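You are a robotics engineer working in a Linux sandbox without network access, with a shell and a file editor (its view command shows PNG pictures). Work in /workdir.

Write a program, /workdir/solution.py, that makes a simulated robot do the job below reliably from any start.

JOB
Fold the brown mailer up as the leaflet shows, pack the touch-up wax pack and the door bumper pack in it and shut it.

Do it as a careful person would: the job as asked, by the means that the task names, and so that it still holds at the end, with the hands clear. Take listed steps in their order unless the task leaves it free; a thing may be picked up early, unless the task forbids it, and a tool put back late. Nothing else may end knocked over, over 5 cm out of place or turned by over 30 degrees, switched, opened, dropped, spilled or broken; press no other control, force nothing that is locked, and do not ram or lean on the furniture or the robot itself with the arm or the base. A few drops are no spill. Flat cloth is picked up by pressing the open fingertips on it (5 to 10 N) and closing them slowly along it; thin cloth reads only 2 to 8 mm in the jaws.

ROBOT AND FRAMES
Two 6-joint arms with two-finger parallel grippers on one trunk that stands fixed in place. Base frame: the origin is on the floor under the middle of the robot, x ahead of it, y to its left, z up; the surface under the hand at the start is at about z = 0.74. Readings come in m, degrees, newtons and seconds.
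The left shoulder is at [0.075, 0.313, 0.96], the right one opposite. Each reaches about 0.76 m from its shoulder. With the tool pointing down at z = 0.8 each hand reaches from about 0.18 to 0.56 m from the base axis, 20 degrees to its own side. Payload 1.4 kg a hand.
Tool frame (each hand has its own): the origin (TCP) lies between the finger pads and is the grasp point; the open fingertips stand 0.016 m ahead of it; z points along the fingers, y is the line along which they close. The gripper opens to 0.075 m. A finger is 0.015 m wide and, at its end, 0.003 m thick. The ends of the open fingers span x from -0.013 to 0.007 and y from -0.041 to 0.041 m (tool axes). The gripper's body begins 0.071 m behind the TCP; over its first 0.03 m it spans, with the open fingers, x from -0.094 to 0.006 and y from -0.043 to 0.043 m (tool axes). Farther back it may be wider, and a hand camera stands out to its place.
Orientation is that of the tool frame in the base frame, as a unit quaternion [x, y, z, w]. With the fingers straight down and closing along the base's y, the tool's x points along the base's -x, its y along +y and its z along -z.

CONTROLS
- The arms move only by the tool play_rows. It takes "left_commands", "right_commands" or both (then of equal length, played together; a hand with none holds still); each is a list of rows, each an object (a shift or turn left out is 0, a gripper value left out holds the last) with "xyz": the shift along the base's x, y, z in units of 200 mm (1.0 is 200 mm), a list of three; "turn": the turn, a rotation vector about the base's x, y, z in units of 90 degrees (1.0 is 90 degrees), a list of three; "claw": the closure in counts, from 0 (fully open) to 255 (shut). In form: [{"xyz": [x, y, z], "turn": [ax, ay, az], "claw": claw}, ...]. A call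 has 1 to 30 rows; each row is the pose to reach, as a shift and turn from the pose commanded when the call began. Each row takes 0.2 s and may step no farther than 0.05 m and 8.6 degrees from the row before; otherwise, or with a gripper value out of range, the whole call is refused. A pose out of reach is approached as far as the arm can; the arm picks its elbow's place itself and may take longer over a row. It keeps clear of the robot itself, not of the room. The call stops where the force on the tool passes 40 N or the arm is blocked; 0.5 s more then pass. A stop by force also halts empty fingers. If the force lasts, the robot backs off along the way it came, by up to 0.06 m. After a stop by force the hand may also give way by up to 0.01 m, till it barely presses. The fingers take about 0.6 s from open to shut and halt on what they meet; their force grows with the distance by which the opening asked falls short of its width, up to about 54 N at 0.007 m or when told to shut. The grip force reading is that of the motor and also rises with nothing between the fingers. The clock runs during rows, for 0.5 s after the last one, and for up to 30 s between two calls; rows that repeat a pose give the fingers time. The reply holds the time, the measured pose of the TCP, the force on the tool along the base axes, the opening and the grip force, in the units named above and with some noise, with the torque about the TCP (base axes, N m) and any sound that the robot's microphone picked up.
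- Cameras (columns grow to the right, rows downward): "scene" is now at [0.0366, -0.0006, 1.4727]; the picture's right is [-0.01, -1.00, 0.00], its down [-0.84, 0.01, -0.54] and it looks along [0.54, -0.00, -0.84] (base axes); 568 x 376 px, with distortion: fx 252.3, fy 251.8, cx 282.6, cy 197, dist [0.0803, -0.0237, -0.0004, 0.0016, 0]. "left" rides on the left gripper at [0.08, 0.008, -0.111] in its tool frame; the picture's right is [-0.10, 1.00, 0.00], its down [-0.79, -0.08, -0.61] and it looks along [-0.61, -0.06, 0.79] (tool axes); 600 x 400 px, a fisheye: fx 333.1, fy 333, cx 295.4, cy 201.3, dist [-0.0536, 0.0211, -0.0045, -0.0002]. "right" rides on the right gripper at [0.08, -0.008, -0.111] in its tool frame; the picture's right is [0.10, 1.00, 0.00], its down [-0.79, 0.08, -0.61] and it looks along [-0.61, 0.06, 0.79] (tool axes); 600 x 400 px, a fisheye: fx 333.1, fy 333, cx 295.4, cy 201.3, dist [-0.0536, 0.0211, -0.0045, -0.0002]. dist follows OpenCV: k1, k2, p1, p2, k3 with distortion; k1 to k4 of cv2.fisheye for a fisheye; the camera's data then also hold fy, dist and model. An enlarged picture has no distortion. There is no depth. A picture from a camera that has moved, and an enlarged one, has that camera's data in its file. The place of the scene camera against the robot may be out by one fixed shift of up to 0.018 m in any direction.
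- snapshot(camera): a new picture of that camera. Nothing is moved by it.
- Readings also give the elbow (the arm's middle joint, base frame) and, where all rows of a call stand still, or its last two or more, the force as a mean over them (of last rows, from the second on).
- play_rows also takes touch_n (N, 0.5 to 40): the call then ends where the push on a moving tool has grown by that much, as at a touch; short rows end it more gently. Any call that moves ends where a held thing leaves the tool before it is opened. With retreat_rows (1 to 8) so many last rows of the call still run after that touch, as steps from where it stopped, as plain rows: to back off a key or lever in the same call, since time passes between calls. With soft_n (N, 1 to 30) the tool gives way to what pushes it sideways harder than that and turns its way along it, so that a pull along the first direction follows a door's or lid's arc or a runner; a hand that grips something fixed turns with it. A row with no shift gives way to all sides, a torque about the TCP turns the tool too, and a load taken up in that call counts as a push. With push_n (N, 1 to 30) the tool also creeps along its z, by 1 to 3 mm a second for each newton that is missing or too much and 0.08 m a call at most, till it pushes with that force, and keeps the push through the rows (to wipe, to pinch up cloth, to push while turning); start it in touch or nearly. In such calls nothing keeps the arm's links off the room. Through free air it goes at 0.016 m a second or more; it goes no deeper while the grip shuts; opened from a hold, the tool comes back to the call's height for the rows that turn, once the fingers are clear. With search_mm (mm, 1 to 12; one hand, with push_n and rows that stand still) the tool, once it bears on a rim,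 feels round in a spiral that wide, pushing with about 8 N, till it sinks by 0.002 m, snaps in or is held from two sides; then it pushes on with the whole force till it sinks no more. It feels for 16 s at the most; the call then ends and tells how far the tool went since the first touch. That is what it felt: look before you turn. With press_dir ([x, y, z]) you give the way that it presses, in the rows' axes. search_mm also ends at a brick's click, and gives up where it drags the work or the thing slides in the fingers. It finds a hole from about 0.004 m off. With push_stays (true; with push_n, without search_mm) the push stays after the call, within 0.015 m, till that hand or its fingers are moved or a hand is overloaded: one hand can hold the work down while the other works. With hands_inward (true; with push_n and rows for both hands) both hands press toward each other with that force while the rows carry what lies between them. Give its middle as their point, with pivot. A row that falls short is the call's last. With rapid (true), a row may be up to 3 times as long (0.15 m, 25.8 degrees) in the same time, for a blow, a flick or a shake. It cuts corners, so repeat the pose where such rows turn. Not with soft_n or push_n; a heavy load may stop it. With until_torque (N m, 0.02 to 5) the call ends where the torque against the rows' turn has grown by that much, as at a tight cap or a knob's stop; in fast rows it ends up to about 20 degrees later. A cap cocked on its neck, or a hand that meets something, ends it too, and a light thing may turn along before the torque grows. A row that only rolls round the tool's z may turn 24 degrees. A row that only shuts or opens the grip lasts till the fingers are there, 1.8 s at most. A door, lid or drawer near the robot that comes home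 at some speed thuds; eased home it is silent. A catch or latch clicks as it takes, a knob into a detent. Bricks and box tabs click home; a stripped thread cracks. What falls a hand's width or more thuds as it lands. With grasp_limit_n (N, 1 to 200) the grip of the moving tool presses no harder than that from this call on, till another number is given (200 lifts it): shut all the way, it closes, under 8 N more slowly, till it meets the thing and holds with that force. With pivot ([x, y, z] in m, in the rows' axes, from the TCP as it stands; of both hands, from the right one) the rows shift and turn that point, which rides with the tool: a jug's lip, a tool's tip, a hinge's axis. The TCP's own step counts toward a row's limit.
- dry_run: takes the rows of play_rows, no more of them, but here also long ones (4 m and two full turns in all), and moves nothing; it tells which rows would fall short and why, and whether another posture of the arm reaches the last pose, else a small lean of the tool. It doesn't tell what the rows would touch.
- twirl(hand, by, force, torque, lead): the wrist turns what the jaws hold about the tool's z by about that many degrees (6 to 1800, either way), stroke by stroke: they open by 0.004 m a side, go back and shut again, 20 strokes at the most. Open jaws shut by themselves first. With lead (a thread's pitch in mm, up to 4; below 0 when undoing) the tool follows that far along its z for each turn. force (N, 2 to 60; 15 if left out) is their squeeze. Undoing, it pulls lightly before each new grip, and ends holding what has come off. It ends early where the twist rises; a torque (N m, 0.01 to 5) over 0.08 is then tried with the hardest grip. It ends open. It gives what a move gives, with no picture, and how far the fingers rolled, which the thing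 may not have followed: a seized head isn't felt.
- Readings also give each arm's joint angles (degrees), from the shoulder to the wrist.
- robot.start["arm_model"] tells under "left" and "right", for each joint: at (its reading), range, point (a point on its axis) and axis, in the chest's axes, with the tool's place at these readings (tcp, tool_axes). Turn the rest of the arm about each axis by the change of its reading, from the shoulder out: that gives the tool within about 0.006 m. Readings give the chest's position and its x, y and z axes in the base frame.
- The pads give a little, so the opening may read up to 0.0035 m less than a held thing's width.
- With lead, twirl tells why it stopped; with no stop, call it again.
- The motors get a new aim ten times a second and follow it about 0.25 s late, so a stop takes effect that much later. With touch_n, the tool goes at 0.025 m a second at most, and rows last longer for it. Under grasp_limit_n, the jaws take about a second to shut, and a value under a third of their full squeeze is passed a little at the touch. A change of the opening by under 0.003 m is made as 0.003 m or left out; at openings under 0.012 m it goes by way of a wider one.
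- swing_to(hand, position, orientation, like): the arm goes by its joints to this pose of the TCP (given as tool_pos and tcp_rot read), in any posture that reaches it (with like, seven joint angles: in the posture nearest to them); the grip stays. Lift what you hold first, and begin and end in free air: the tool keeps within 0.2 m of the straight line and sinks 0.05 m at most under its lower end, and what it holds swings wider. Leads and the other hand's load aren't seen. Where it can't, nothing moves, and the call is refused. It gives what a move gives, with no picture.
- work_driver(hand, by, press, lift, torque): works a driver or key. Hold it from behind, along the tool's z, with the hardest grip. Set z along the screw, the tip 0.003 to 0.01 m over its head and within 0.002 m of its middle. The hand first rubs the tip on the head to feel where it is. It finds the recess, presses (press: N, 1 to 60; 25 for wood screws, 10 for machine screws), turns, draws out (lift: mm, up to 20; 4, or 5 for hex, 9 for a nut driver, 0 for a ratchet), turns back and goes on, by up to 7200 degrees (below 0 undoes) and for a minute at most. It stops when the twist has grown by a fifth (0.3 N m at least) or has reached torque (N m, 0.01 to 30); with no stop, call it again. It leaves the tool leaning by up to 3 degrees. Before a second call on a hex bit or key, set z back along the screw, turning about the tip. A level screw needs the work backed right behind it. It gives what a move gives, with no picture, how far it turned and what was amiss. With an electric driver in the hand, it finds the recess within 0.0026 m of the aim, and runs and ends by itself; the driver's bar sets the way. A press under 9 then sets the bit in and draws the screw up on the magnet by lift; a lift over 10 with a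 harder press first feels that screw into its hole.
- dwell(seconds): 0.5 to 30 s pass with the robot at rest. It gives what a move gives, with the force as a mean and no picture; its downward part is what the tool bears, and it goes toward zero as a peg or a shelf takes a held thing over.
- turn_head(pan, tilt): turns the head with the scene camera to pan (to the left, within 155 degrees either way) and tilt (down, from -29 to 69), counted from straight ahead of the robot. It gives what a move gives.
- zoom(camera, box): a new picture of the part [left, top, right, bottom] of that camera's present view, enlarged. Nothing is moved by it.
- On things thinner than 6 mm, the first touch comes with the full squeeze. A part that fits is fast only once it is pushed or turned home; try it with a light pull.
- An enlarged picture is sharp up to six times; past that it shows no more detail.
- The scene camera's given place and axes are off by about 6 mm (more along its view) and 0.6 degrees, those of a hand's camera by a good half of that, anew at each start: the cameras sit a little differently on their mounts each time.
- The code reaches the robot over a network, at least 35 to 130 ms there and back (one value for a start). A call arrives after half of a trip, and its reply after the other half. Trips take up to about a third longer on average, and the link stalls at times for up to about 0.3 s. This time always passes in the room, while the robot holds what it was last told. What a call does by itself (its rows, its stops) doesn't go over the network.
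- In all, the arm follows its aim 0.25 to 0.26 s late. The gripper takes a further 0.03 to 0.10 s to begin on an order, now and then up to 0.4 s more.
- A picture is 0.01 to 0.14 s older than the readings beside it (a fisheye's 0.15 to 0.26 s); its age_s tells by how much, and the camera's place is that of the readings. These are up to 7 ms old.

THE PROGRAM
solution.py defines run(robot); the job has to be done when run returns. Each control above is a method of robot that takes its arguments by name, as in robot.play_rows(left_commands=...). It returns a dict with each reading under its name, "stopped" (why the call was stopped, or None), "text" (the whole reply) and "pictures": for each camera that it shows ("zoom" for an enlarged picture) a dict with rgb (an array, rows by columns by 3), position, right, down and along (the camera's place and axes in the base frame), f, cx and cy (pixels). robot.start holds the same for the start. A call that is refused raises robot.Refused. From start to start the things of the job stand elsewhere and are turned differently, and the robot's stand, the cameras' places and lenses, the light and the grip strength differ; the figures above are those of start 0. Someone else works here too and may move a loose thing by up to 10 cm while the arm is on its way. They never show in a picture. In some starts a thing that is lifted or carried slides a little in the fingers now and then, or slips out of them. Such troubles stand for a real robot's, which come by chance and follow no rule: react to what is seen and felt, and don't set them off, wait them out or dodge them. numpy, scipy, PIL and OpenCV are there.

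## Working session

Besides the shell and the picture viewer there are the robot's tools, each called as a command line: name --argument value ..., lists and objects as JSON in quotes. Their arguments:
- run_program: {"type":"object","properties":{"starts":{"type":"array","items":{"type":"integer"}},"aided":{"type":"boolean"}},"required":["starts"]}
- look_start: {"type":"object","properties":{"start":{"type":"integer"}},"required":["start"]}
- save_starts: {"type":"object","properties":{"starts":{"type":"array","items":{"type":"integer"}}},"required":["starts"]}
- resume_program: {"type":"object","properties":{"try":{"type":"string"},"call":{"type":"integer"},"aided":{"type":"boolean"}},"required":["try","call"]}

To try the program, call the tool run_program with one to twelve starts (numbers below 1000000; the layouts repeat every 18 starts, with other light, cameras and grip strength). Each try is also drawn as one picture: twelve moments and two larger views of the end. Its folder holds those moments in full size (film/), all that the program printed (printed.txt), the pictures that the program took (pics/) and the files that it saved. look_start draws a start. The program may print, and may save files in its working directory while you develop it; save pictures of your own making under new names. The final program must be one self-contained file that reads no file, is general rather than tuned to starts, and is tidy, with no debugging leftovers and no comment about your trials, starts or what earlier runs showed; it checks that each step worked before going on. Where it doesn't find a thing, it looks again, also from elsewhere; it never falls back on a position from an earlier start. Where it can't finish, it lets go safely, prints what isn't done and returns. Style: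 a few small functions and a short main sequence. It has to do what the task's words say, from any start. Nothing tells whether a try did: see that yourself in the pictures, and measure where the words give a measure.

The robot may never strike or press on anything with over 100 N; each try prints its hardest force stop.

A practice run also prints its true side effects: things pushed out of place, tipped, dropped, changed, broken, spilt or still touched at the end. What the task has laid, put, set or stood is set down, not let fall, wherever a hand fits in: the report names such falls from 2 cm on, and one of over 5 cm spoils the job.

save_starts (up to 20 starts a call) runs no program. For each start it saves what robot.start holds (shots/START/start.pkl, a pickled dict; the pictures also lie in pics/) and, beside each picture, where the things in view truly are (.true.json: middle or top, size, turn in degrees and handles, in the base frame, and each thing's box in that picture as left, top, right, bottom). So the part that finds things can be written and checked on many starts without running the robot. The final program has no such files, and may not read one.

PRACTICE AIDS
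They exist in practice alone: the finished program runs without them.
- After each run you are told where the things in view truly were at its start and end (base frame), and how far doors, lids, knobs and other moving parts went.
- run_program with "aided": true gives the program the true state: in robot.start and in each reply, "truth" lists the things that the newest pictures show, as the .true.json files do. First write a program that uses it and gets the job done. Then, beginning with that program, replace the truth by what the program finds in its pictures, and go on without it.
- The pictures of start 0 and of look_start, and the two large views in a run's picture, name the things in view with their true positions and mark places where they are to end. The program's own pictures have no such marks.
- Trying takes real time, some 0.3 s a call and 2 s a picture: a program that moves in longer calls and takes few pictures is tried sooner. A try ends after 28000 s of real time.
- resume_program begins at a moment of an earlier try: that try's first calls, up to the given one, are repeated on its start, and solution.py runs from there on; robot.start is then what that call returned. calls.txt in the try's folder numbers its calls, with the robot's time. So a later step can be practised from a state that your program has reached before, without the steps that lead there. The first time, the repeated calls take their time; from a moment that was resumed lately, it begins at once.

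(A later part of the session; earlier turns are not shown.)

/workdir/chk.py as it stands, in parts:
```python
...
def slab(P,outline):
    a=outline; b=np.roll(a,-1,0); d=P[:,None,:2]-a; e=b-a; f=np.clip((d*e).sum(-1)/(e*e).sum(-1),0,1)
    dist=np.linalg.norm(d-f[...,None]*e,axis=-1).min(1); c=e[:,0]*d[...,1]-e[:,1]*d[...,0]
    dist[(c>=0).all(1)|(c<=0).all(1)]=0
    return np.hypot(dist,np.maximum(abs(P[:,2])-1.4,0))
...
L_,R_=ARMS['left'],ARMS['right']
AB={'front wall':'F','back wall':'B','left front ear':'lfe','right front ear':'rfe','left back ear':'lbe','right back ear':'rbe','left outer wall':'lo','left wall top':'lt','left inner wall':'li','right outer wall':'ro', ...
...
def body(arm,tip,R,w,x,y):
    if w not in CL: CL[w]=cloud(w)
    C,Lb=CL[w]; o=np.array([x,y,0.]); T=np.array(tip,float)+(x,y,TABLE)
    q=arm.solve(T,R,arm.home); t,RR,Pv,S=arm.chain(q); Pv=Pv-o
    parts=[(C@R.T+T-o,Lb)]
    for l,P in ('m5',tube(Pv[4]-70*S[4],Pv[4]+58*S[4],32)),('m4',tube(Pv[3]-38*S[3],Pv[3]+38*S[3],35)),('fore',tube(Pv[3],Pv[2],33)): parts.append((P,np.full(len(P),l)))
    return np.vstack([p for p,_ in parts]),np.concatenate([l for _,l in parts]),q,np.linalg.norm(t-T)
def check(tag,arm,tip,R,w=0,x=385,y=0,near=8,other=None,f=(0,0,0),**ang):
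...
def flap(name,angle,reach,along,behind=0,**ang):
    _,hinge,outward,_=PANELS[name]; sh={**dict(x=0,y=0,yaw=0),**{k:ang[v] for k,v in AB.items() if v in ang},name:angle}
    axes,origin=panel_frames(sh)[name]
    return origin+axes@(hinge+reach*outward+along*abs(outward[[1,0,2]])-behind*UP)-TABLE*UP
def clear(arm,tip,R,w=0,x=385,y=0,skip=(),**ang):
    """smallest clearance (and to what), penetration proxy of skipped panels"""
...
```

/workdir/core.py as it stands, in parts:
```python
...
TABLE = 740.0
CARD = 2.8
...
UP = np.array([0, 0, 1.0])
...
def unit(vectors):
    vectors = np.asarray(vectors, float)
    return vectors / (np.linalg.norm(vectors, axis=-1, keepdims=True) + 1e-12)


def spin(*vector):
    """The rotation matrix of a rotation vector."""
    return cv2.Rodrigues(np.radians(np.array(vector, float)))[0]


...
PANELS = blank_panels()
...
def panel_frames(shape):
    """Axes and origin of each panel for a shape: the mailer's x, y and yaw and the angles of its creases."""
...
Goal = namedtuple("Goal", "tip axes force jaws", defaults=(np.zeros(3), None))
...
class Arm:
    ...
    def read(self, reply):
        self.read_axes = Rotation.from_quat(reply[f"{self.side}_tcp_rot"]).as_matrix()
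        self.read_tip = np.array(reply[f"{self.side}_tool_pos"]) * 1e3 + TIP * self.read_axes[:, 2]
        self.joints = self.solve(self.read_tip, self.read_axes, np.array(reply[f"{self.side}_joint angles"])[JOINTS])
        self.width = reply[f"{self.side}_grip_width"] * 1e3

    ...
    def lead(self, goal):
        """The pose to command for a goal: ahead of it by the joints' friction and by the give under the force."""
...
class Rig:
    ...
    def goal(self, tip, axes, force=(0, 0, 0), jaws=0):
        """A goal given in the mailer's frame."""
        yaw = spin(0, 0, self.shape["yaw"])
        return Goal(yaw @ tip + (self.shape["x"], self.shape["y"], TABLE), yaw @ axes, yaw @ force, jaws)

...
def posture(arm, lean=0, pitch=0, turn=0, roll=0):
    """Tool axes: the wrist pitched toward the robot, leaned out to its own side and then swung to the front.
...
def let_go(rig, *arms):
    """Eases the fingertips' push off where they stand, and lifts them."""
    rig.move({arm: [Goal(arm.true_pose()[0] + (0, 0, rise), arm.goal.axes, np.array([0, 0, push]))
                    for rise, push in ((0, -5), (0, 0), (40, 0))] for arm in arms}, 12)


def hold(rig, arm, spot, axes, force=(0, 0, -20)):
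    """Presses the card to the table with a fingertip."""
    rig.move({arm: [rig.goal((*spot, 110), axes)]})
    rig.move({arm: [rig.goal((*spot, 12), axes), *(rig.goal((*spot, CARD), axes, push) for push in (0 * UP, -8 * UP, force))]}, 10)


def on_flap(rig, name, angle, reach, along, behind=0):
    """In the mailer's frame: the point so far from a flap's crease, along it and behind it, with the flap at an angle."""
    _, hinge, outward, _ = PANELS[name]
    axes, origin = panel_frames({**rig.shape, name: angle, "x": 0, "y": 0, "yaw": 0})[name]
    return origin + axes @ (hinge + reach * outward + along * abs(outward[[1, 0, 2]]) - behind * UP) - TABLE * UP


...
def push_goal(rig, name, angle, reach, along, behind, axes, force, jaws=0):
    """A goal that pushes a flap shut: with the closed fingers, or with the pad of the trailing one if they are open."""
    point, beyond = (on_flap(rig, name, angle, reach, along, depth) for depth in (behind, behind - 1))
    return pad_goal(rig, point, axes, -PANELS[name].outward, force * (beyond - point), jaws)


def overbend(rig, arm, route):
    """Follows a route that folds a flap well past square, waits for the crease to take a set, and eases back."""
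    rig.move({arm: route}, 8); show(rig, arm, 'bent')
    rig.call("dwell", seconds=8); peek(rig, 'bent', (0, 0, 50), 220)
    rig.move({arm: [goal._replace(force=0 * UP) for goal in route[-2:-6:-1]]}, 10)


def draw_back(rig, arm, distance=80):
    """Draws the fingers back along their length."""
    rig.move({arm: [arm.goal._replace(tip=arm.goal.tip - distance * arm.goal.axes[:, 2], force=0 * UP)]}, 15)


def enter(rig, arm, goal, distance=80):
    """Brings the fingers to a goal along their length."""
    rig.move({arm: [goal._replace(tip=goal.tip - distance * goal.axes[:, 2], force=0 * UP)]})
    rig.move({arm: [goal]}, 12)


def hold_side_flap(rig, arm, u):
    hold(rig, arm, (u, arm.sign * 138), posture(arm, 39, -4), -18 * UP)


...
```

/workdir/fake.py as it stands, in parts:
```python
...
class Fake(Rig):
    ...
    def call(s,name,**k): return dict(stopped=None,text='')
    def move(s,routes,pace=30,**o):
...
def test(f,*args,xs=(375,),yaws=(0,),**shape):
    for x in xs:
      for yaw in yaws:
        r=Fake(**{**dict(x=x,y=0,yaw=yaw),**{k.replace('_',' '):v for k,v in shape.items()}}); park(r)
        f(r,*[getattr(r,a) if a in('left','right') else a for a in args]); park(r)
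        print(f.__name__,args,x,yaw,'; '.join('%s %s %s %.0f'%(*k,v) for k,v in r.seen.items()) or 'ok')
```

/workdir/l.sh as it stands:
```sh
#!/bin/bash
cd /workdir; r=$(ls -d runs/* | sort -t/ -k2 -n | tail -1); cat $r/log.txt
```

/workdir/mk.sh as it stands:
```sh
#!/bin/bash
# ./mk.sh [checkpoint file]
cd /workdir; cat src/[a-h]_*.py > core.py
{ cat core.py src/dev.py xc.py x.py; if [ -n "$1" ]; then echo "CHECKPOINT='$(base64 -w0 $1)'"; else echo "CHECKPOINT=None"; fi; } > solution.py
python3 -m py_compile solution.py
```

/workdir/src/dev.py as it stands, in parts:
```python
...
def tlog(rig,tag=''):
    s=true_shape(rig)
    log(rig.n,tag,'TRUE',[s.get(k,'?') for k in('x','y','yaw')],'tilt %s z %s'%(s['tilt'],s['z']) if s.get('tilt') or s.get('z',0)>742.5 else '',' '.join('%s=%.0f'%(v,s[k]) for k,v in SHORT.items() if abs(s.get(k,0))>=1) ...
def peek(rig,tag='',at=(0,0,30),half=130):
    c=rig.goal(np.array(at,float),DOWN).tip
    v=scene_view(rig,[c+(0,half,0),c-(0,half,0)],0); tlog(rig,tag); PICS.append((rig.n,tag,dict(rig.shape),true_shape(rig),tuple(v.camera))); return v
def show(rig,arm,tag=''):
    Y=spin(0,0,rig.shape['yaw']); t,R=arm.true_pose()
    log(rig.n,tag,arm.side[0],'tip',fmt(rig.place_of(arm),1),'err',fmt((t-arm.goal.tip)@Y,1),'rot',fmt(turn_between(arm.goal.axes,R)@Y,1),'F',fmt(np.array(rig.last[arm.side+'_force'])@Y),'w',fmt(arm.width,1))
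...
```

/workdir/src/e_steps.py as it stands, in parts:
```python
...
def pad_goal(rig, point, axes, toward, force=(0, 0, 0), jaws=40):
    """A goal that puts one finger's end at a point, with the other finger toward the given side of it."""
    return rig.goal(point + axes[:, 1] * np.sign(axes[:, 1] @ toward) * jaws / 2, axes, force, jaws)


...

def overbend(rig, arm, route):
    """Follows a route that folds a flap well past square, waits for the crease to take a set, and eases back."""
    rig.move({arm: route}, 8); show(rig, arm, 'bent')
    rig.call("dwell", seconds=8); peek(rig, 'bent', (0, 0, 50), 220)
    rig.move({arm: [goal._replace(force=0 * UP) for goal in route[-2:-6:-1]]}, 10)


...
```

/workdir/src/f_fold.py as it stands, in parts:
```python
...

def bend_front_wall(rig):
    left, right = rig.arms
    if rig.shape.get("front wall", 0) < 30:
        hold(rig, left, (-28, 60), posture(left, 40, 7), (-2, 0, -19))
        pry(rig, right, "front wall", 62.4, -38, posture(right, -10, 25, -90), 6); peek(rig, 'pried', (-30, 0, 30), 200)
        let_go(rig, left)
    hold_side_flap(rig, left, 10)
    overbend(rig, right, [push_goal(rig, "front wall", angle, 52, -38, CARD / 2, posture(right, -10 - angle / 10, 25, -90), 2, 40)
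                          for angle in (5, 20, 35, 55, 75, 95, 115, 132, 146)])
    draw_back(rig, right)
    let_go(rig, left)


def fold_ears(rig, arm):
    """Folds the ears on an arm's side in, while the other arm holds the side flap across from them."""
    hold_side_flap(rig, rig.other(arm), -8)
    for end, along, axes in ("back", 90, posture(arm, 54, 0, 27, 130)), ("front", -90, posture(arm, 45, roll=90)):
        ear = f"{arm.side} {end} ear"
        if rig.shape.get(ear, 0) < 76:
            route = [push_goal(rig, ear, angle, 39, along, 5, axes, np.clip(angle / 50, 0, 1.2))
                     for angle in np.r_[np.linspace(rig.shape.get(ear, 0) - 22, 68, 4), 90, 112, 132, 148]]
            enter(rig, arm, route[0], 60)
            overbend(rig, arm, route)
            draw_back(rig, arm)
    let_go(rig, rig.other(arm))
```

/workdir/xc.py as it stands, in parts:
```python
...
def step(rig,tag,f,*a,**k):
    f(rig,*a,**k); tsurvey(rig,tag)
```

```bash
cd /workdir; python3 - <<'E'
s=open('src/f_fold.py').read()
a=s.index('def bend_front_wall'); b=s.index('def fold_ears')
s=s[:a]+'''def crack_front_wall(rig):
    """Holds the front wall flat and tips the rest up by the left wing, till the crease between them stays ajar."""
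    left, right, wing = *rig.arms, "left lid wing"
    crease, lid = on_flap(rig, "front wall", 0, 0, 0), rig.shape["back wall"] + rig.shape.get("lid", 0)

    def grip(tilt, jaws=0, force=0):
        tipped, arm = spin(0, -tilt, 0), on_flap(rig, wing, 0, 26, 182) - crease
        axes = tipped @ spin(0, 90 - lid, 0) @ posture(left, 50, roll=90)
        return rig.goal(crease + tipped @ arm, axes, force * tipped @ unit(np.cross(arm, (0, 1, 0))), jaws)
    hold(rig, right, (-88, -30), posture(right, 40, roll=90), -15 * UP)
    enter(rig, left, grip(0, 55))
    rig.move({left: [grip(0)] * 5}, grasp_limit_n=15); show(rig, left, 'pinch'); peek(rig, 'pinch', (0, 0, 80), 220)
    rig.move({left: [grip(tilt, 0, 1.5) for tilt in range(6, 55, 12)]}, 8)
    rig.call("dwell", seconds=6); show(rig, left, 'tipped'); peek(rig, 'tipped', (0, 0, 80), 220)
    rig.move({left: [grip(42), grip(30)]}, 8)
    let_go(rig, right)
    draw_back(rig, right, 60); peek(rig, 'free', (0, 0, 80), 220)
    rig.move({left: [grip(15), grip(0), grip(0, 40)]}, 8, grasp_limit_n=200)
    draw_back(rig, left)


def bend_front_wall(rig):
    left, right, ajar = *rig.arms, rig.shape["front wall"]

    def behind(angle, force=2):
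        return push_goal(rig, "front wall", angle, 52, -38, CARD / 2, posture(right, -10 - angle / 10, 25, -90), force, 40)
    hold_side_flap(rig, left, 10)
    under = behind(max(ajar - 18, 6), 0)
    rig.move({right: [under._replace(tip=under.tip + (-20, 0, 80))]})
    rig.move({right: [under._replace(tip=under.tip + (-20, 0, 0)), under]}, 10); show(rig, right, 'under'); peek(rig, 'under', (-50, 0, 30), 150)
    overbend(rig, right, [behind(angle) for angle in (20, 35, 55, 75, 95, 115, 132, 146) if angle > ajar - 10])
    draw_back(rig, right)
    let_go(rig, left)


'''+s[b:]
open('src/f_fold.py','w').write(s)
E
cat > x.py <<'E'
def experiment(rig):
    rig.shape['back wall']=78
    step(rig,'crack',crack_front_wall)
    step(rig,'front',bend_front_wall)
E
./mk.sh runs/036_start11/ck_s4.pkl; python3 - <<'E'
from fake import *
test(crack_front_wall,xs=(375,400),back_wall=78)
test(bend_front_wall,xs=(375,400),back_wall=78,front_wall=30)
E
```

```text
crack_front_wall () 375 0 ok
crack_front_wall () 400 0 crack_front_wall:823/enter:763 l j4 -5; crack_front_wall:823/enter:764 l j4 -2; crack_front_wall:831/draw_back:758 l j4 -5
bend_front_wall () 375 0 ok
bend_front_wall () 400 0 ok
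```

resume_program --try "036_start11" --call 132 --aided true

```text
start 11: the program ran to its end; ended at 325 s after 36 calls; force stops 0; side effects: none; picture: runs/040_start11/film.png
truly, at the start (base frame, m): brown mailer middle [0.404, -0.057, 0.741], turned -54.0 degrees; touch-up wax pack middle [0.473, 0.249, 0.749], turned 162.0 degrees; brown mailer inside top [0.407, -0.055, 0.743], turned -54.0 degrees; door bumper pack middle [0.513, -0.408, 0.749], turned 157.0 degrees; black bar pull middle [0.531, 0.65, 0.825], turned -95.0 degrees; cabinet hinge carton middle [0.37, 0.73, 0.832], turned 180.0 degrees; brown mailer right front ear middle [0.402, -0.201, 0.741], turned to -0.0 degrees (shut 90.0, open 0.0); brown mailer left lid wing middle [0.482, 0.131, 0.741], turned to 0.0 degrees (shut 90.0, open 0.0); brown mailer left inner wall middle [0.289, 0.099, 0.741], turned to 0.0 degrees (shut 90.0, open 0.0)
truly, at the end (base frame, m): brown mailer middle [0.409, 0.011, 0.742], turned -82.0 degrees; touch-up wax pack middle [0.475, 0.251, 0.749], turned 161.0 degrees; brown mailer inside top [0.413, 0.012, 0.743], turned -82.0 degrees; door bumper pack middle [0.513, -0.408, 0.749], turned 157.0 degrees; brown mailer left inner wall middle [0.383, 0.203, 0.742], turned to 0.0 degrees (shut 90.0, open 0.0); cabinet hinge carton middle [0.37, 0.73, 0.832], turned 180.0 degrees; brown mailer right inner wall middle [0.435, -0.181, 0.742], turned to 0.0 degrees (shut 90.0, open 0.0); brown mailer left wall top middle [0.387, 0.169, 0.742], turned to 0.4 degrees (shut 90.0, open 0.0); black bar pull middle [0.531, 0.65, 0.825], turned -95.0 degrees; brown mailer right wall top middle [0.43, -0.147, 0.742], turned to -0.1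 degrees (shut 90.0, open 0.0); brown mailer right front ear middle [0.339, -0.114, 0.748], turned to 0.2 degrees (shut 90.0, open 0.0); brown mailer left front ear middle [0.308, 0.113, 0.749], turned to 1.2 degrees (shut 90.0, open 0.0); brown mailer left lid wing middle [0.478, 0.127, 0.856], turned to 0.5 degrees (shut 90.0, open 0.0); brown mailer left outer wall middle [0.392, 0.135, 0.742], turned to -0.0 degrees (shut 90.0, open 0.0); brown mailer right outer wall middle [0.425, -0.113, 0.742], turned to 0.2 degrees (shut 90.0, open 0.0); brown mailer left back ear middle [0.457, 0.134, 0.771], turned to -1.0 degrees (shut 90.0, open 0.0)
truly, parts that move: brown mailer right front ear turns from 90 (shut) to 0 (open) degrees: -0 at the start, -0 to 0.3 on the way, 0.2 at the end; brown mailer left lid wing turns from 90 (shut) to 0 (open) degrees: 0 at the start, -5.2 to 0.7 on the way, 0.5 at the end; brown mailer left inner wall turns from 90 (shut) to 0 (open) degrees: 0 at the start, 0 to 0.1 on the way, 0 at the end; brown mailer right inner wall turns from 90 (shut) to 0 (open) degrees: 0 at the start, 0 to 0 on the way, 0 at the end; brown mailer right wall top turns from 90 (shut) to 0 (open) degrees: -0.1 at the start, -0.1 to -0.1 on the way, -0.1 at the end; brown mailer left wall top turns from 90 (shut) to 0 (open) degrees: -0.1 at the start, -0.1 to 0.4 on the way, 0.4 at the end; brown mailer left front ear turns from 90 (shut) to 0 (open) degrees: 1.3 at the start, 1.2 to 1.3 on the way, 1.2 at the end; brown mailer right lid wing turns from 90 (shut) to 0 (open) degrees: 32 at the start, -3.6 to 32 on the way, -3.6 at the end
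```

```bash
cd /workdir; ./l.sh; python3 tools.py last 4 380
```

```text
137 pinch l tip 81.2 108.3 121.5 err -1.5 -0.0 -2.6 rot 0.2 0.0 0.2 F 3 -0 0 w 2.5
138 pinch TRUE 399 13 2  B=79 lfe=1 lbe=-1 L=-1
139 play_rows None ['the right forearm leant on something, up to 9 N']
140 dwell None ['the right forearm leant on something, up to 8 N']
140 tipped l tip -69.0 134.4 169.3 err 5.0 26.1 -16.9 rot 2.6 3.9 8.1 F 6 7 2 w 8.0
141 tipped TRUE 358 42 21 tilt 29 z 769.0 F=28 B=77 lfe=1 lbe=-1 lo=1 ro=2 L=13 lw=-3
142 play_rows None ['the right forearm leant on something, up to 8 N']
145 free TRUE 376 20 4 tilt 21 z 769.0 F=14 B=83 lbe=-1 L=2 rw=-4
152 crack TRUE 395 14 3  F=14 lfe=1 rw=-4
CHECKPOINT crack call 152
156 under r tip -100.6 -39.3 9.3 err -11.8 -1.3 0.2 rot -0.4 2.2 0.7 F -4 -2 4 w 40.1
157 under TRUE 395 13 3  F=8 B=76 lfe=1 lbe=-1
158 bent r tip 2.7 -44.5 35.6 err -1.3 -6.5 -4.3 rot -1.1 0.5 -0.7 F -3 -2 2 w 40.1
160 bent TRUE 409 11 7  F=12 B=76 lfe=1 lbe=-1
168 front TRUE 409 11 8  F=13 B=76 lfe=1 lbe=-1
CHECKPOINT front call 168
runs/040_start11 14
```

View /workdir/tmp/a.png

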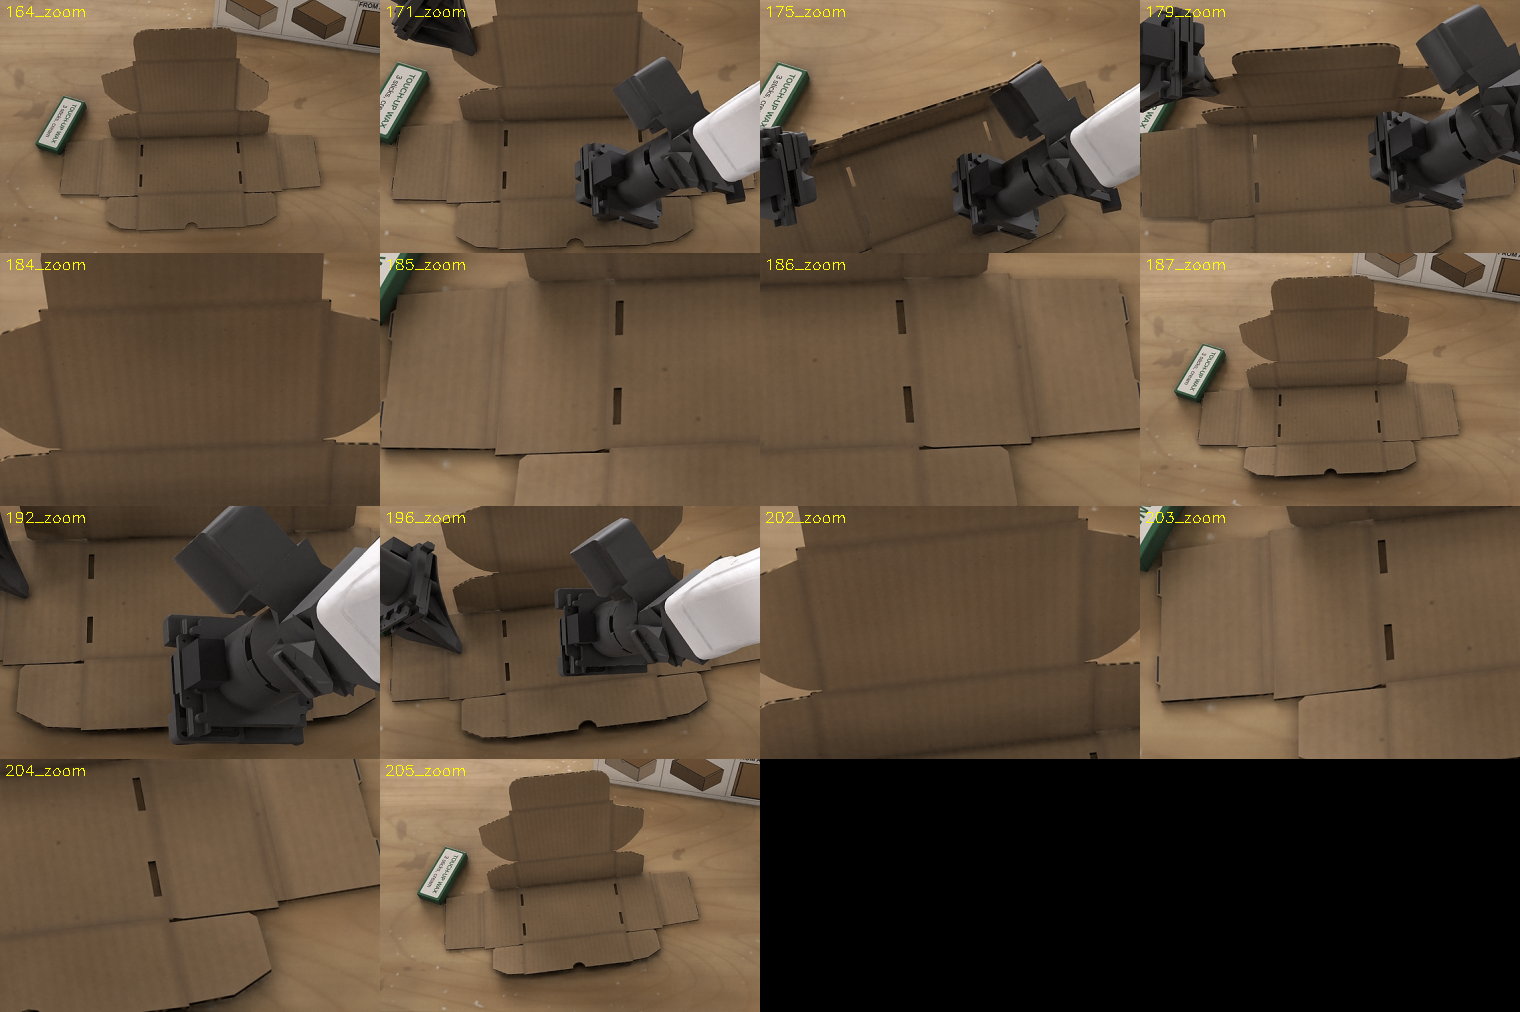

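```bash
cd /workdir; cat > tmp/c1.py <<'E'
import sys; sys.path.insert(0,'.')
from chk import *
import itertools
def tipped(arm,tip,R,x,th,B=80):
    P,Lb,q,miss=body(arm,tip,R,0,x,0); P=P[::3]; Lb=Lb[::3]; best=(99,'')
    h=np.array([-56.6,0,TABLE+1.4])
    for t in (th,th*.7):
        Q=(P-h)@spin(0,-t,0)+h
        for n,(ax,o) in panel_frames({'x':0,'y':0,'yaw':0,'back wall':B,'lid':5,'right lid wing':20}).items():
            if 'front' in n: continue
            d=slab((Q-o)@ax,PANELS[n].outline)
            if d.min()<best[0]: best=(round(d.min()),AB[n]+':'+Lb[d.argmin()])
    arm.aim=q; arm.drift=np.zeros(6); g=Goal(np.array(tip,float)+(x,0,TABLE),R,np.array([0,0,-15.])); c=arm.lead(g); cam=c.tip+c.axes@(95,0,-131)
    big=~np.char.startswith(Lb,'tip')&~np.char.startswith(Lb,'fin')
    m=np.minimum(q-arm.limits[:,0],arm.limits[:,1]-q)
    return best,cam[[0,2]].round(),round(P[big,2].min()-TABLE),round(m.min()),round(P[:,0].min()+x)
res=[]
for v,lean,turn,roll in itertools.product((-30,-55),(35,45,55),(10,25,40),(90,130)):
    r=tipped(R_,(-92,v,3),posture(R_,lean,0,turn,roll),415,48); res.append((r[0][0],v,lean,turn,roll,r))
for r in sorted(res,reverse=True)[:22]: print(r[1:])
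E
python3 tmp/c1.py
```

```text
(-55, 55, 40, 130, ((28, 'T:m5'), array([225., 744.]), 8, 16, 124))
(-30, 55, 40, 130, ((22, 'T:m5'), array([228., 744.]), 8, 20, 128))
(-55, 55, 40, 90, ((13, 'L:m5'), array([166., 737.]), -4, 17, 146))
(-55, 55, 25, 130, ((8, 'rw:m5'), array([259., 735.]), 8, 16, 146))
(-30, 55, 40, 90, ((6, 'L:m5'), array([168., 736.]), -4, 21, 148))
(-30, 55, 25, 130, ((5, 'rw:m5'), array([261., 735.]), 8, 20, 148))
(-30, 55, 25, 90, ((0, 'T:m5'), array([202., 734.]), -4, 24, 162))
(-30, 55, 10, 130, ((0, 'L:m5'), array([303., 731.]), 8, 24, 168))
(-30, 55, 10, 90, ((0, 'rw:m5'), array([248., 733.]), -4, 30, 169))
(-30, 45, 40, 130, ((0, 'T:m5'), array([236., 774.]), 34, 27, 124))
(-30, 45, 40, 90, ((0, 'L:m5'), array([177., 768.]), 22, 29, 131))
(-30, 45, 25, 130, ((0, 'T:m5'), array([271., 768.]), 34, 26, 134))
(-30, 45, 25, 90, ((0, 'L:m5'), array([212., 767.]), 22, 31, 141))
(-30, 45, 10, 130, ((0, 'L:m5'), array([312., 763.]), 34, 30, 143))
(-30, 45, 10, 90, ((0, 'L:m5'), array([256., 765.]), 22, 36, 151))
(-30, 35, 40, 130, ((0, 'L:m5'), array([250., 801.]), 56, 36, 119))
(-30, 35, 40, 90, ((0, 'L:m5'), array([192., 797.]), 47, 38, 128))
(-30, 35, 25, 130, ((0, 'L:m5'), array([285., 796.]), 56, 35, 125))
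(-30, 35, 25, 90, ((0, 'L:m5'), array([225., 796.]), 47, 40, 136))
(-30, 35, 10, 130, ((0, 'L:m5'), array([323., 791.]), 56, 37, 133))
(-30, 35, 10, 90, ((0, 'L:m5'), array([266., 793.]), 47, 44, 145))
(-55, 55, 25, 90, ((0, 'rw:m5'), array([202., 735.]), -4, 21, 166))
```

```bash
cd /workdir; sed -i 's/^for v,lean,turn,roll in.*/for v,lean,turn,roll in itertools.product((-30,-50),(40,45,50),(15,25,35),(100,125)):/; s/415,48)/400,45,60)/' tmp/c1.py; python3 tmp/c1.py
```

```text
(-30, 50, 35, 125, ((32, 'floor:tip'), array([222., 757.]), 18, 20, 130))
(-30, 50, 35, 100, ((32, 'floor:tip'), array([183., 753.]), 9, 22, 133))
(-30, 50, 25, 125, ((32, 'floor:tip'), array([245., 753.]), 18, 21, 138))
(-30, 50, 25, 100, ((32, 'floor:tip'), array([207., 751.]), 9, 23, 141))
(-30, 45, 35, 125, ((32, 'floor:tip'), array([227., 772.]), 31, 24, 121))
(-30, 45, 35, 100, ((32, 'floor:tip'), array([188., 769.]), 22, 26, 125))
(-30, 45, 25, 125, ((32, 'floor:tip'), array([250., 768.]), 31, 24, 127))
(-30, 40, 35, 125, ((32, 'floor:tip'), array([233., 787.]), 43, 29, 116))
(-30, 40, 35, 100, ((32, 'floor:tip'), array([194., 784.]), 35, 30, 121))
(-30, 40, 25, 125, ((32, 'floor:tip'), array([257., 783.]), 43, 29, 121))
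(-50, 50, 35, 125, ((32, 'floor:tip'), array([220., 757.]), 18, 17, 130))
(-50, 50, 35, 100, ((32, 'floor:tip'), array([181., 753.]), 9, 19, 137))
(-50, 50, 25, 125, ((32, 'floor:tip'), array([243., 753.]), 18, 18, 142))
(-50, 45, 35, 125, ((32, 'floor:tip'), array([225., 773.]), 31, 21, 123))
(-50, 45, 35, 100, ((32, 'floor:tip'), array([187., 769.]), 22, 23, 126))
(-50, 45, 25, 125, ((32, 'floor:tip'), array([249., 769.]), 31, 21, 129))
(-50, 40, 35, 125, ((32, 'floor:tip'), array([231., 787.]), 43, 25, 116))
(-50, 40, 25, 125, ((32, 'floor:tip'), array([255., 784.]), 43, 25, 121))
(-50, 40, 35, 100, ((31, 'T:m5'), array([193., 784.]), 35, 27, 120))
(-30, 45, 25, 100, ((28, 'rw:m5'), array([212., 767.]), 22, 27, 131))
(-30, 45, 15, 125, ((27, 'rw:m5'), array([277., 765.]), 31, 26, 133))
(-30, 50, 15, 125, ((25, 'ri:cam'), array([272., 749.]), 18, 23, 145))
```

```bash
cd /workdir; python3 - <<'E'
s=open('src/f_fold.py').read()
s=s.replace('''    crease, lid = on_flap(rig, "front wall", 0, 0, 0), rig.shape["back wall"] + rig.shape.get("lid", 0)
''','''    crease, back = on_flap(rig, "front wall", 0, 0, 0), rig.shape["back wall"]
''')
s=s.replace('''        tipped, arm = spin(0, -tilt, 0), on_flap(rig, wing, 0, 26, 182) - crease
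        axes = tipped @ spin(0, 90 - lid, 0) @ posture(left, 50, roll=90)
''','''        rig.shape["back wall"] = back - 0.36 * tilt
        tipped, arm = spin(0, -tilt, 0), on_flap(rig, wing, 0, 26, 182) - crease
        axes = tipped @ spin(0, 90 - rig.shape["back wall"], 0) @ posture(left, 48, roll=90)
''')
s=s.replace("hold(rig, right, (-88, -30), posture(right, 40, roll=90), -15 * UP)","hold(rig, right, (-90, -25), posture(right, 44, 0, 30, 115), -15 * UP)")
s=s.replace("for tilt in range(6, 55, 12)","for tilt in range(10, 51, 10)").replace("grip(42), grip(30)","grip(38), grip(27)")
a=s.index('def bend_front_wall'); b=s.index('def fold_ears')
s=s[:a]+'''def bend_front_wall(rig):
    left, right, ajar = *rig.arms, rig.shape["front wall"]

    def behind(angle, force=2):
        return rim_goal(rig, "front wall", angle, 62.4, -38, posture(right, -14 - angle / 12, 25, -90), force)
    hold_side_flap(rig, left, 10)
    under = behind(ajar - 4, 0)
    rig.move({right: [under._replace(tip=under.tip + (-16, 0, 80))]})
    rig.move({right: [under._replace(tip=under.tip + (-16, 0, 0)), under]}, 10); show(rig, right, 'under'); peek(rig, 'under', (-50, 0, 30), 150)
    overbend(rig, right, [behind(angle) for angle in (25, 40, 55, 75, 95, 115, 132, 146) if angle > ajar])
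    draw_back(rig, right)
    let_go(rig, left)


'''+s[b:]
open('src/f_fold.py','w').write(s)
s=open('src/e_steps.py').read()
s=s.replace('''def overbend(''','''def rim_goal(rig, name, angle, width, along, axes, force, overlap=13):
    """A goal that pushes a flap shut with the pad of one open finger, which reaches so far past the flap's edge."""
    edge, face, beyond = (on_flap(rig, name, angle, width - back, along, depth) for back, depth in ((0, 1.5), (overlap, 1.5), (0, 0.5)))
    point = edge + overlap * axes[:, 2] if axes[:, 2] @ (beyond - edge) < 0 else face
    point[2] = max(point[2], 4)
    return pad_goal(rig, point, axes, -PANELS[name].outward, force * (beyond - edge))


def overbend(''')
open('src/e_steps.py','w').write(s)
E
./mk.sh runs/036_start11/ck_s4.pkl; python3 - <<'E'
from fake import *
test(crack_front_wall,xs=(375,400),back_wall=78)
test(bend_front_wall,xs=(375,400),back_wall=78,front_wall=25)
E
```

```text
crack_front_wall () 375 0 ok
crack_front_wall () 400 0 crack_front_wall:832/enter:771 l j4 -6; crack_front_wall:832/enter:772 l j4 -2; crack_front_wall:840/draw_back:766 l j4 -6; park:605 l j4 -0
bend_front_wall () 375 0 ok
bend_front_wall () 400 0 ok
```

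resume_program --try "036_start11" --call 132 --aided true

```text
start 11: the program ran to its end; ended at 324 s after 36 calls; force stops 0; side effects: none; picture: runs/041_start11/film.png
truly, at the start (base frame, m): brown mailer middle [0.404, -0.057, 0.741], turned -54.0 degrees; touch-up wax pack middle [0.473, 0.249, 0.749], turned 162.0 degrees; brown mailer inside top [0.407, -0.055, 0.743], turned -54.0 degrees; door bumper pack middle [0.513, -0.408, 0.749], turned 157.0 degrees; black bar pull middle [0.531, 0.65, 0.825], turned -95.0 degrees; cabinet hinge carton middle [0.37, 0.73, 0.832], turned 180.0 degrees; brown mailer right front ear middle [0.402, -0.201, 0.741], turned to -0.0 degrees (shut 90.0, open 0.0); brown mailer left lid wing middle [0.482, 0.131, 0.741], turned to 0.0 degrees (shut 90.0, open 0.0); brown mailer left inner wall middle [0.289, 0.099, 0.741], turned to 0.0 degrees (shut 90.0, open 0.0)
truly, at the end (base frame, m): brown mailer middle [0.443, 0.015, 0.742], turned -71.0 degrees; touch-up wax pack middle [0.476, 0.253, 0.749], turned 159.0 degrees; brown mailer inside top [0.447, 0.016, 0.743], turned -71.0 degrees; door bumper pack middle [0.513, -0.408, 0.749], turned 157.0 degrees; brown mailer left inner wall middle [0.378, 0.198, 0.742], turned to 0.1 degrees (shut 90.0, open 0.0); cabinet hinge carton middle [0.37, 0.73, 0.832], turned 180.0 degrees; black bar pull middle [0.531, 0.65, 0.825], turned -95.0 degrees; brown mailer left wall top middle [0.39, 0.166, 0.742], turned to 0.6 degrees (shut 90.0, open 0.0); brown mailer right front ear middle [0.403, -0.121, 0.755], turned to 0.0 degrees (shut 90.0, open 0.0); brown mailer left lid wing middle [0.489, 0.143, 0.856], turned to 0.5 degrees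 (shut 90.0, open 0.0); brown mailer right inner wall middle [0.508, -0.168, 0.743], turned to 0.4 degrees (shut 90.0, open 0.0); brown mailer left outer wall middle [0.401, 0.133, 0.741], turned to -0.0 degrees (shut 90.0, open 0.0); brown mailer left front ear middle [0.326, 0.096, 0.756], turned to 1.2 degrees (shut 90.0, open 0.0); brown mailer left back ear middle [0.465, 0.145, 0.771], turned to -1.0 degrees (shut 90.0, open 0.0); brown mailer right wall top middle [0.496, -0.136, 0.742], turned to 0.3 degrees (shut 90.0, open 0.0); brown mailer right outer wall middle [0.485, -0.103, 0.742], turned to 0.4 degrees (shut 90.0, open 0.0)
truly, parts that move: brown mailer right front ear turns from 90 (shut) to 0 (open) degrees: -0 at the start, -0 to 0.1 on the way, 0 at the end; brown mailer left lid wing turns from 90 (shut) to 0 (open) degrees: 0 at the start, 0 to 0.9 on the way, 0.5 at the end; brown mailer left inner wall turns from 90 (shut) to 0 (open) degrees: 0 at the start, 0 to 0.1 on the way, 0.1 at the end; brown mailer right inner wall turns from 90 (shut) to 0 (open) degrees: 0 at the start, 0 to 0.4 on the way, 0.4 at the end; brown mailer right wall top turns from 90 (shut) to 0 (open) degrees: -0.1 at the start, -0.1 to 0.3 on the way, 0.3 at the end; brown mailer left wall top turns from 90 (shut) to 0 (open) degrees: -0.1 at the start, -0.1 to 0.6 on the way, 0.6 at the end; brown mailer left front ear turns from 90 (shut) to 0 (open) degrees: 1.3 at the start, 1.2 to 1.3 on the way, 1.2 at the end; brown mailer right lid wing turns from 90 (shut) to 0 (open) degrees: 32 at the start, 31.9 to 32 on the way, 31.9 at the end
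```

```bash
cd /workdir; ./l.sh; python3 tools.py last 3 380 '1:4]+fs[7:10'
```

```text
137 pinch l tip 82.2 108.4 120.7 err -0.5 0.1 -3.3 rot -0.2 -0.2 0.1 F 2 1 -1 w 2.5
138 pinch TRUE 402 16 2  B=81 lfe=1 lbe=-1 L=-2
140 tipped l tip -28.9 110.9 200.7 err -2.2 2.6 -5.2 rot 0.4 0.5 0.0 F 5 2 -2 w 2.7
141 tipped TRUE 381 15 2 tilt 51 z 786.0 F=51 B=63 lfe=1 lbe=-1 rbe=-1 ro=1 L=-4
145 free TRUE 395 15 2 tilt 28 z 768.0 F=27 B=70 lbe=-1 L=-2 rw=32
152 crack TRUE 396 13 3  F=27 lfe=1 rw=32
CHECKPOINT crack call 152
156 under r tip -93.0 -32.9 17.7 err -0.7 -0.4 -0.6 rot 0.1 -0.1 -0.0 F -3 -2 2 w 40.1
157 under TRUE 396 13 3  F=22 B=76 lfe=1 lbe=-1 rbe=-1
158 bent r tip -30.4 -63.2 16.1 err -31.8 -25.2 -23.0 rot -5.5 7.1 -0.0 F -7 -4 4 w 40.3
160 bent TRUE 443 15 19  F=23 B=76 lfe=1 lbe=-1 rbe=-1
168 front TRUE 443 15 19  F=27 B=76 lfe=1 lbe=-1
CHECKPOINT front call 168
runs/041_start11 6
```

View /workdir/tmp/a.png

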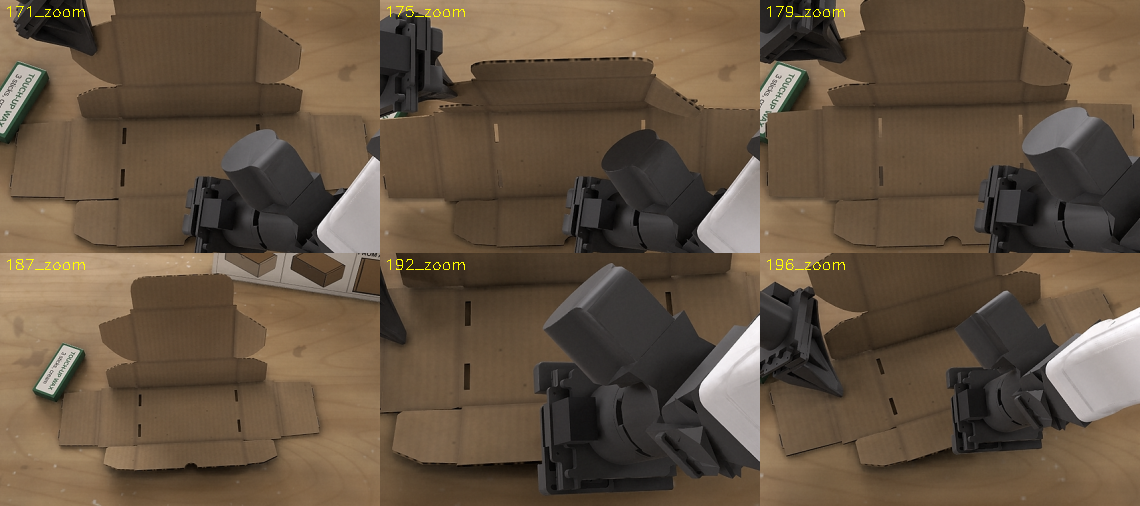

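```bash
cd /workdir
cat > x.py <<'E'
def experiment(rig):
    left,right=rig.arms; ajar=27; rig.shape['back wall']=77
    def behind(angle, force=2):
        return rim_goal(rig, "front wall", angle, 62.4, -38, posture(right, -14 - angle / 12, 25, -90), force)
    hold_side_flap(rig, left, 10)
    under = behind(ajar - 4, 0)
    rig.move({right: [under._replace(tip=under.tip + (-16, 0, 80))]})
    def st(tag,*g,pace=8):
        rig.move({right:list(g)},pace); show(rig,right,tag); rig.call('zoom',camera='right',box=[180,130,450,310]); tlog(rig)
    st('out',under._replace(tip=under.tip + (-16, 0, 0)))
    st('under',under)
    for a in 40,55,75: st('a%d'%a,behind(a))
    peek(rig,'',(0,0,0),200)
E
./mk.sh runs/041_start11/ck_crack.pkl
```

```text
(no output)
```

resume_program --try "041_start11" --call 152 --aided true

```text
start 11: the program ran to its end; ended at 305 s after 14 calls; force stops 0; side effects: care box front is still touched; care box left side is still touched; picture: runs/042_start11/film.png
truly, at the start (base frame, m): brown mailer middle [0.404, -0.057, 0.741], turned -54.0 degrees; touch-up wax pack middle [0.473, 0.249, 0.749], turned 162.0 degrees; brown mailer inside top [0.407, -0.055, 0.743], turned -54.0 degrees; door bumper pack middle [0.513, -0.408, 0.749], turned 157.0 degrees; black bar pull middle [0.531, 0.65, 0.825], turned -95.0 degrees; cabinet hinge carton middle [0.37, 0.73, 0.832], turned 180.0 degrees; brown mailer right front ear middle [0.402, -0.201, 0.741], turned to -0.0 degrees (shut 90.0, open 0.0); brown mailer left lid wing middle [0.482, 0.131, 0.741], turned to 0.0 degrees (shut 90.0, open 0.0); brown mailer left inner wall middle [0.289, 0.099, 0.741], turned to 0.0 degrees (shut 90.0, open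 0.0)
truly, at the end (base frame, m): brown mailer middle [0.411, 0.011, 0.745], turned -82.0 degrees; touch-up wax pack middle [0.476, 0.253, 0.749], turned 159.0 degrees; brown mailer inside top [0.414, 0.012, 0.747], turned -82.0 degrees; door bumper pack middle [0.513, -0.408, 0.749], turned 157.0 degrees; brown mailer left wall top middle [0.387, 0.169, 0.741], turned to 0.6 degrees (shut 90.0, open 0.0); brown mailer left outer wall middle [0.392, 0.135, 0.741], turned to 2.3 degrees (shut 90.0, open 0.0); brown mailer left inner wall middle [0.383, 0.203, 0.742], turned to 0.0 degrees (shut 90.0, open 0.0); brown mailer front wall middle [0.334, 0.001, 0.768], turned to 47.4 degrees (shut 90.0, open 0.0); brown mailer left back ear middle [0.457, 0.135, 0.77], turned to -1.0 degrees (shut 90.0, open 0.0); brown mailer right front ear middle [0.351, -0.113, 0.772], turned to 0.1 degrees (shut 90.0, open 0.0); brown mailer left front ear middle [0.318, 0.115, 0.763], turned to 1.2 degrees (shut 90.0, open 0.0); brown mailer right outer wall middle [0.429, -0.113, 0.751], turned to 0.4 degrees (shut 90.0, open 0.0); brown mailer left lid wing middle [0.479, 0.132, 0.856], turned to 0.5 degrees (shut 90.0, open 0.0); brown mailer back wall middle [0.474, 0.021, 0.776], turned to 75.8 degrees (shut 90.0, open 0.0); brown mailer right wall top middle [0.434, -0.147, 0.752], turned to -0.0 degrees (shut 90.0, open 0.0); brown mailer right back ear middle [0.491, -0.092, 0.779], turned to -1.0 degrees (shut 90.0, open 0.0)
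truly, parts that move: brown mailer right front ear turns from 90 (shut) to 0 (open) degrees: -0 at the start, -0 to 0.1 on the way, 0.1 at the end; brown mailer left lid wing turns from 90 (shut) to 0 (open) degrees: 0 at the start, 0 to 0.9 on the way, 0.5 at the end; brown mailer left inner wall turns from 90 (shut) to 0 (open) degrees: 0 at the start, 0 to 0.1 on the way, 0 at the end; brown mailer right inner wall turns from 90 (shut) to 0 (open) degrees: 0 at the start, 0 to 0.1 on the way, 0.1 at the end; brown mailer right wall top turns from 90 (shut) to 0 (open) degrees: -0.1 at the start, -0.1 to -0 on the way, -0 at the end; brown mailer left wall top turns from 90 (shut) to 0 (open) degrees: -0.1 at the start, -0.1 to 0.6 on the way, 0.6 at the end; brown mailer left front ear turns from 90 (shut) to 0 (open) degrees: 1.3 at the start, 1.2 to 1.3 on the way, 1.2 at the end; brown mailer right lid wing turns from 90 (shut) to 0 (open) degrees: 32 at the start, 32 to 32 on the way, 32 at the end
```

```bash
cd /workdir; ./l.sh; python3 tools.py last 3 420
```

```text
156 out r tip -110.2 -31.4 18.5 err -2.0 0.8 -0.0 rot 0.1 0.1 0.4 F 0 -1 4 w 40.1
157  TRUE 396 13 3  F=23 B=76 lfe=1 lbe=-1 rbe=-1
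158 under r tip -92.7 -34.1 17.3 err -0.6 -1.6 -1.3 rot -0.2 0.1 -0.1 F -3 -4 2 w 40.1
159  TRUE 396 13 3  F=22 B=76 lfe=1 lbe=-1 rbe=-1
160 a40 r tip -82.0 -33.4 35.4 err 0.8 -0.9 0.3 rot -0.4 -0.5 0.1 F -2 0 -1 w 40.3
161  TRUE 396 13 3 tilt 1 z 743.0 F=35 B=76 lfe=1 lbe=-1 rbe=-1 lo=1
162 a55 r tip -73.5 -35.1 44.5 err -2.6 -2.6 -2.4 rot -0.8 0.4 0.1 F -3 0 -3 w 40.3
163  TRUE 399 13 4 tilt 2 z 745.0 F=43 B=76 lfe=1 lbe=-1 rbe=-1 lo=2
164 a75 r tip -57.4 -44.2 50.1 err -5.3 -6.2 -5.6 rot -1.1 1.2 -0.2 F -3 -3 -4 w 40.3
165  TRUE 411 11 8 tilt 2 z 745.0 F=47 B=76 lfe=1 lbe=-1 rbe=-1 lo=2
166  TRUE 411 11 8 tilt 2 z 745.0 F=47 B=76 lfe=1 lbe=-1 rbe=-1 lo=2
runs/042_start11 7
```

View /workdir/tmp/a.png

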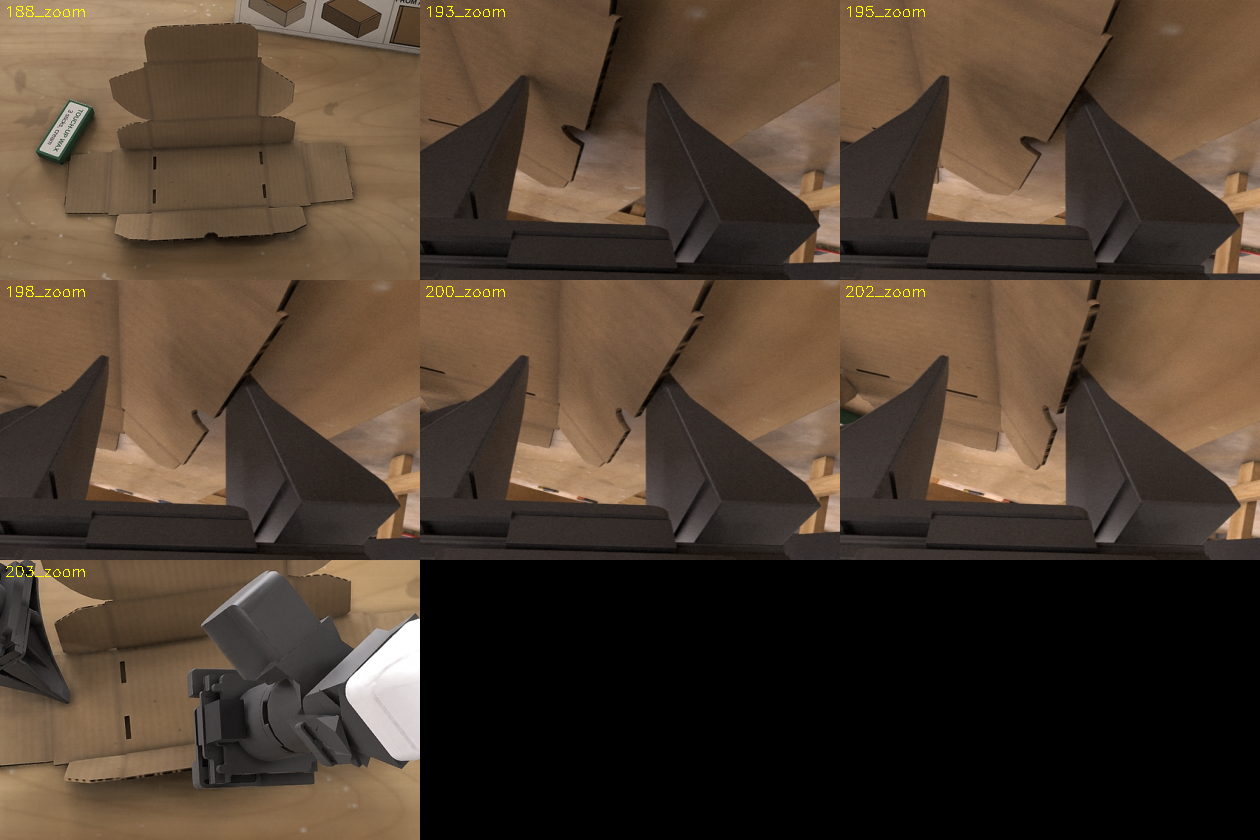

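```bash
cd /workdir; cat > tmp/c1.py <<'E'
import sys; sys.path.insert(0,'.')
from chk import *
import itertools
res=[]
for u,v,lean,turn,roll in itertools.product((8,18,28),(45,65),(45,52),(0,10,20),(90,115)):
    ax=posture(L_,lean,0,turn,roll)
    c=min(clear(L_,(u,v,3),ax,0,skip=('floor','lo','lt','li'),B=78,F=F) for F in (90,115,140)); res.append((round(c[0]),u,v,lean,turn,roll,c[1]))
for r in sorted(res,reverse=True)[:14]: print(r)
E
python3 tmp/c1.py
```

```text
(9, 28, 65, 52, 0, 115, 'lbe:rail')
(9, 28, 65, 45, 10, 115, 'lfe:fin')
(9, 28, 65, 45, 10, 90, 'lw:rail')
(9, 18, 65, 45, 0, 90, 'lfe:fin')
(7, 28, 45, 45, 10, 90, 'T:m5')
(6, 28, 65, 52, 10, 115, 'lfe:fin')
(6, 28, 65, 52, 10, 90, 'lfe:fin')
(6, 28, 65, 45, 0, 115, 'lw:rail')
(6, 28, 45, 45, 10, 115, 'lfe:rail')
(6, 18, 65, 52, 0, 90, 'lfe:fin')
(5, 28, 65, 45, 20, 90, 'lfe:fin')
(5, 18, 65, 45, 0, 115, 'F:fin')
(5, 18, 45, 45, 0, 115, 'F:fin')
(4, 28, 45, 52, 0, 115, 'lw:rail')
```

```bash
cd /workdir; cat > tmp/c1.py <<'E'
import sys; sys.path.insert(0,'.')
from chk import *
H=(L_,(22,62,3),posture(L_,46,0,3,92),0)
check('hold',*H,B=78,F=140,f=(0,0,-19))
for v,pitch in (-32,25),(-32,35):
  for a,lean in (23,-32),(60,-30),(100,-26),(146,-22):
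    ax=posture(R_,lean,pitch,-90); e=flap('front wall',a,62.4,v,1.5); p=e+15*ax[:,2] if a+abs(lean)<90 else flap('front wall',a,47,v,1.5)
    p=p+ax[:,1]*np.sign(ax[0,1])*15
    check('a%d'%a,R_,p,ax,30,B=78,F=min(a,140),other=H,f=(2,0,0),x=375)
E
python3 tmp/c1.py
```

```text
hold       [22 62  3] | floor:fin2 tip0 | low 16 j5 47 
a23        [-95 -26  21] | F:fin+0 tip+1, OTHER fin--rail 96 | low 63 j4 61 
a60        [-68 -32  49] | F:fin+0 tip+0, OTHER fin--rail 75 | low 93 j4 71 
a100       [-36 -32  55] | F:fin+4 tip+0, OTHER fin--rail 53 | low 104 j6 71 
a146       [ -5 -32  35] | F:fin+1 tip+0, OTHER fin--fin 36 | low 89 j6 68 
a23        [-95 -23  22] | F:fin+0 tip+0, OTHER fin--rail 106 | low 49 j4 44 
a60        [-68 -32  49] | F:fin+0 tip+0, OTHER fin--rail 90 | low 77 j4 57 
a100       [-36 -32  55] | F:fin+3 tip+0, OTHER fin--rail 71 | low 85 j4 67 
a146       [ -5 -32  35] | F:fin+0 tip+0, OTHER fin--fin 55 | low 67 j6 65 
```

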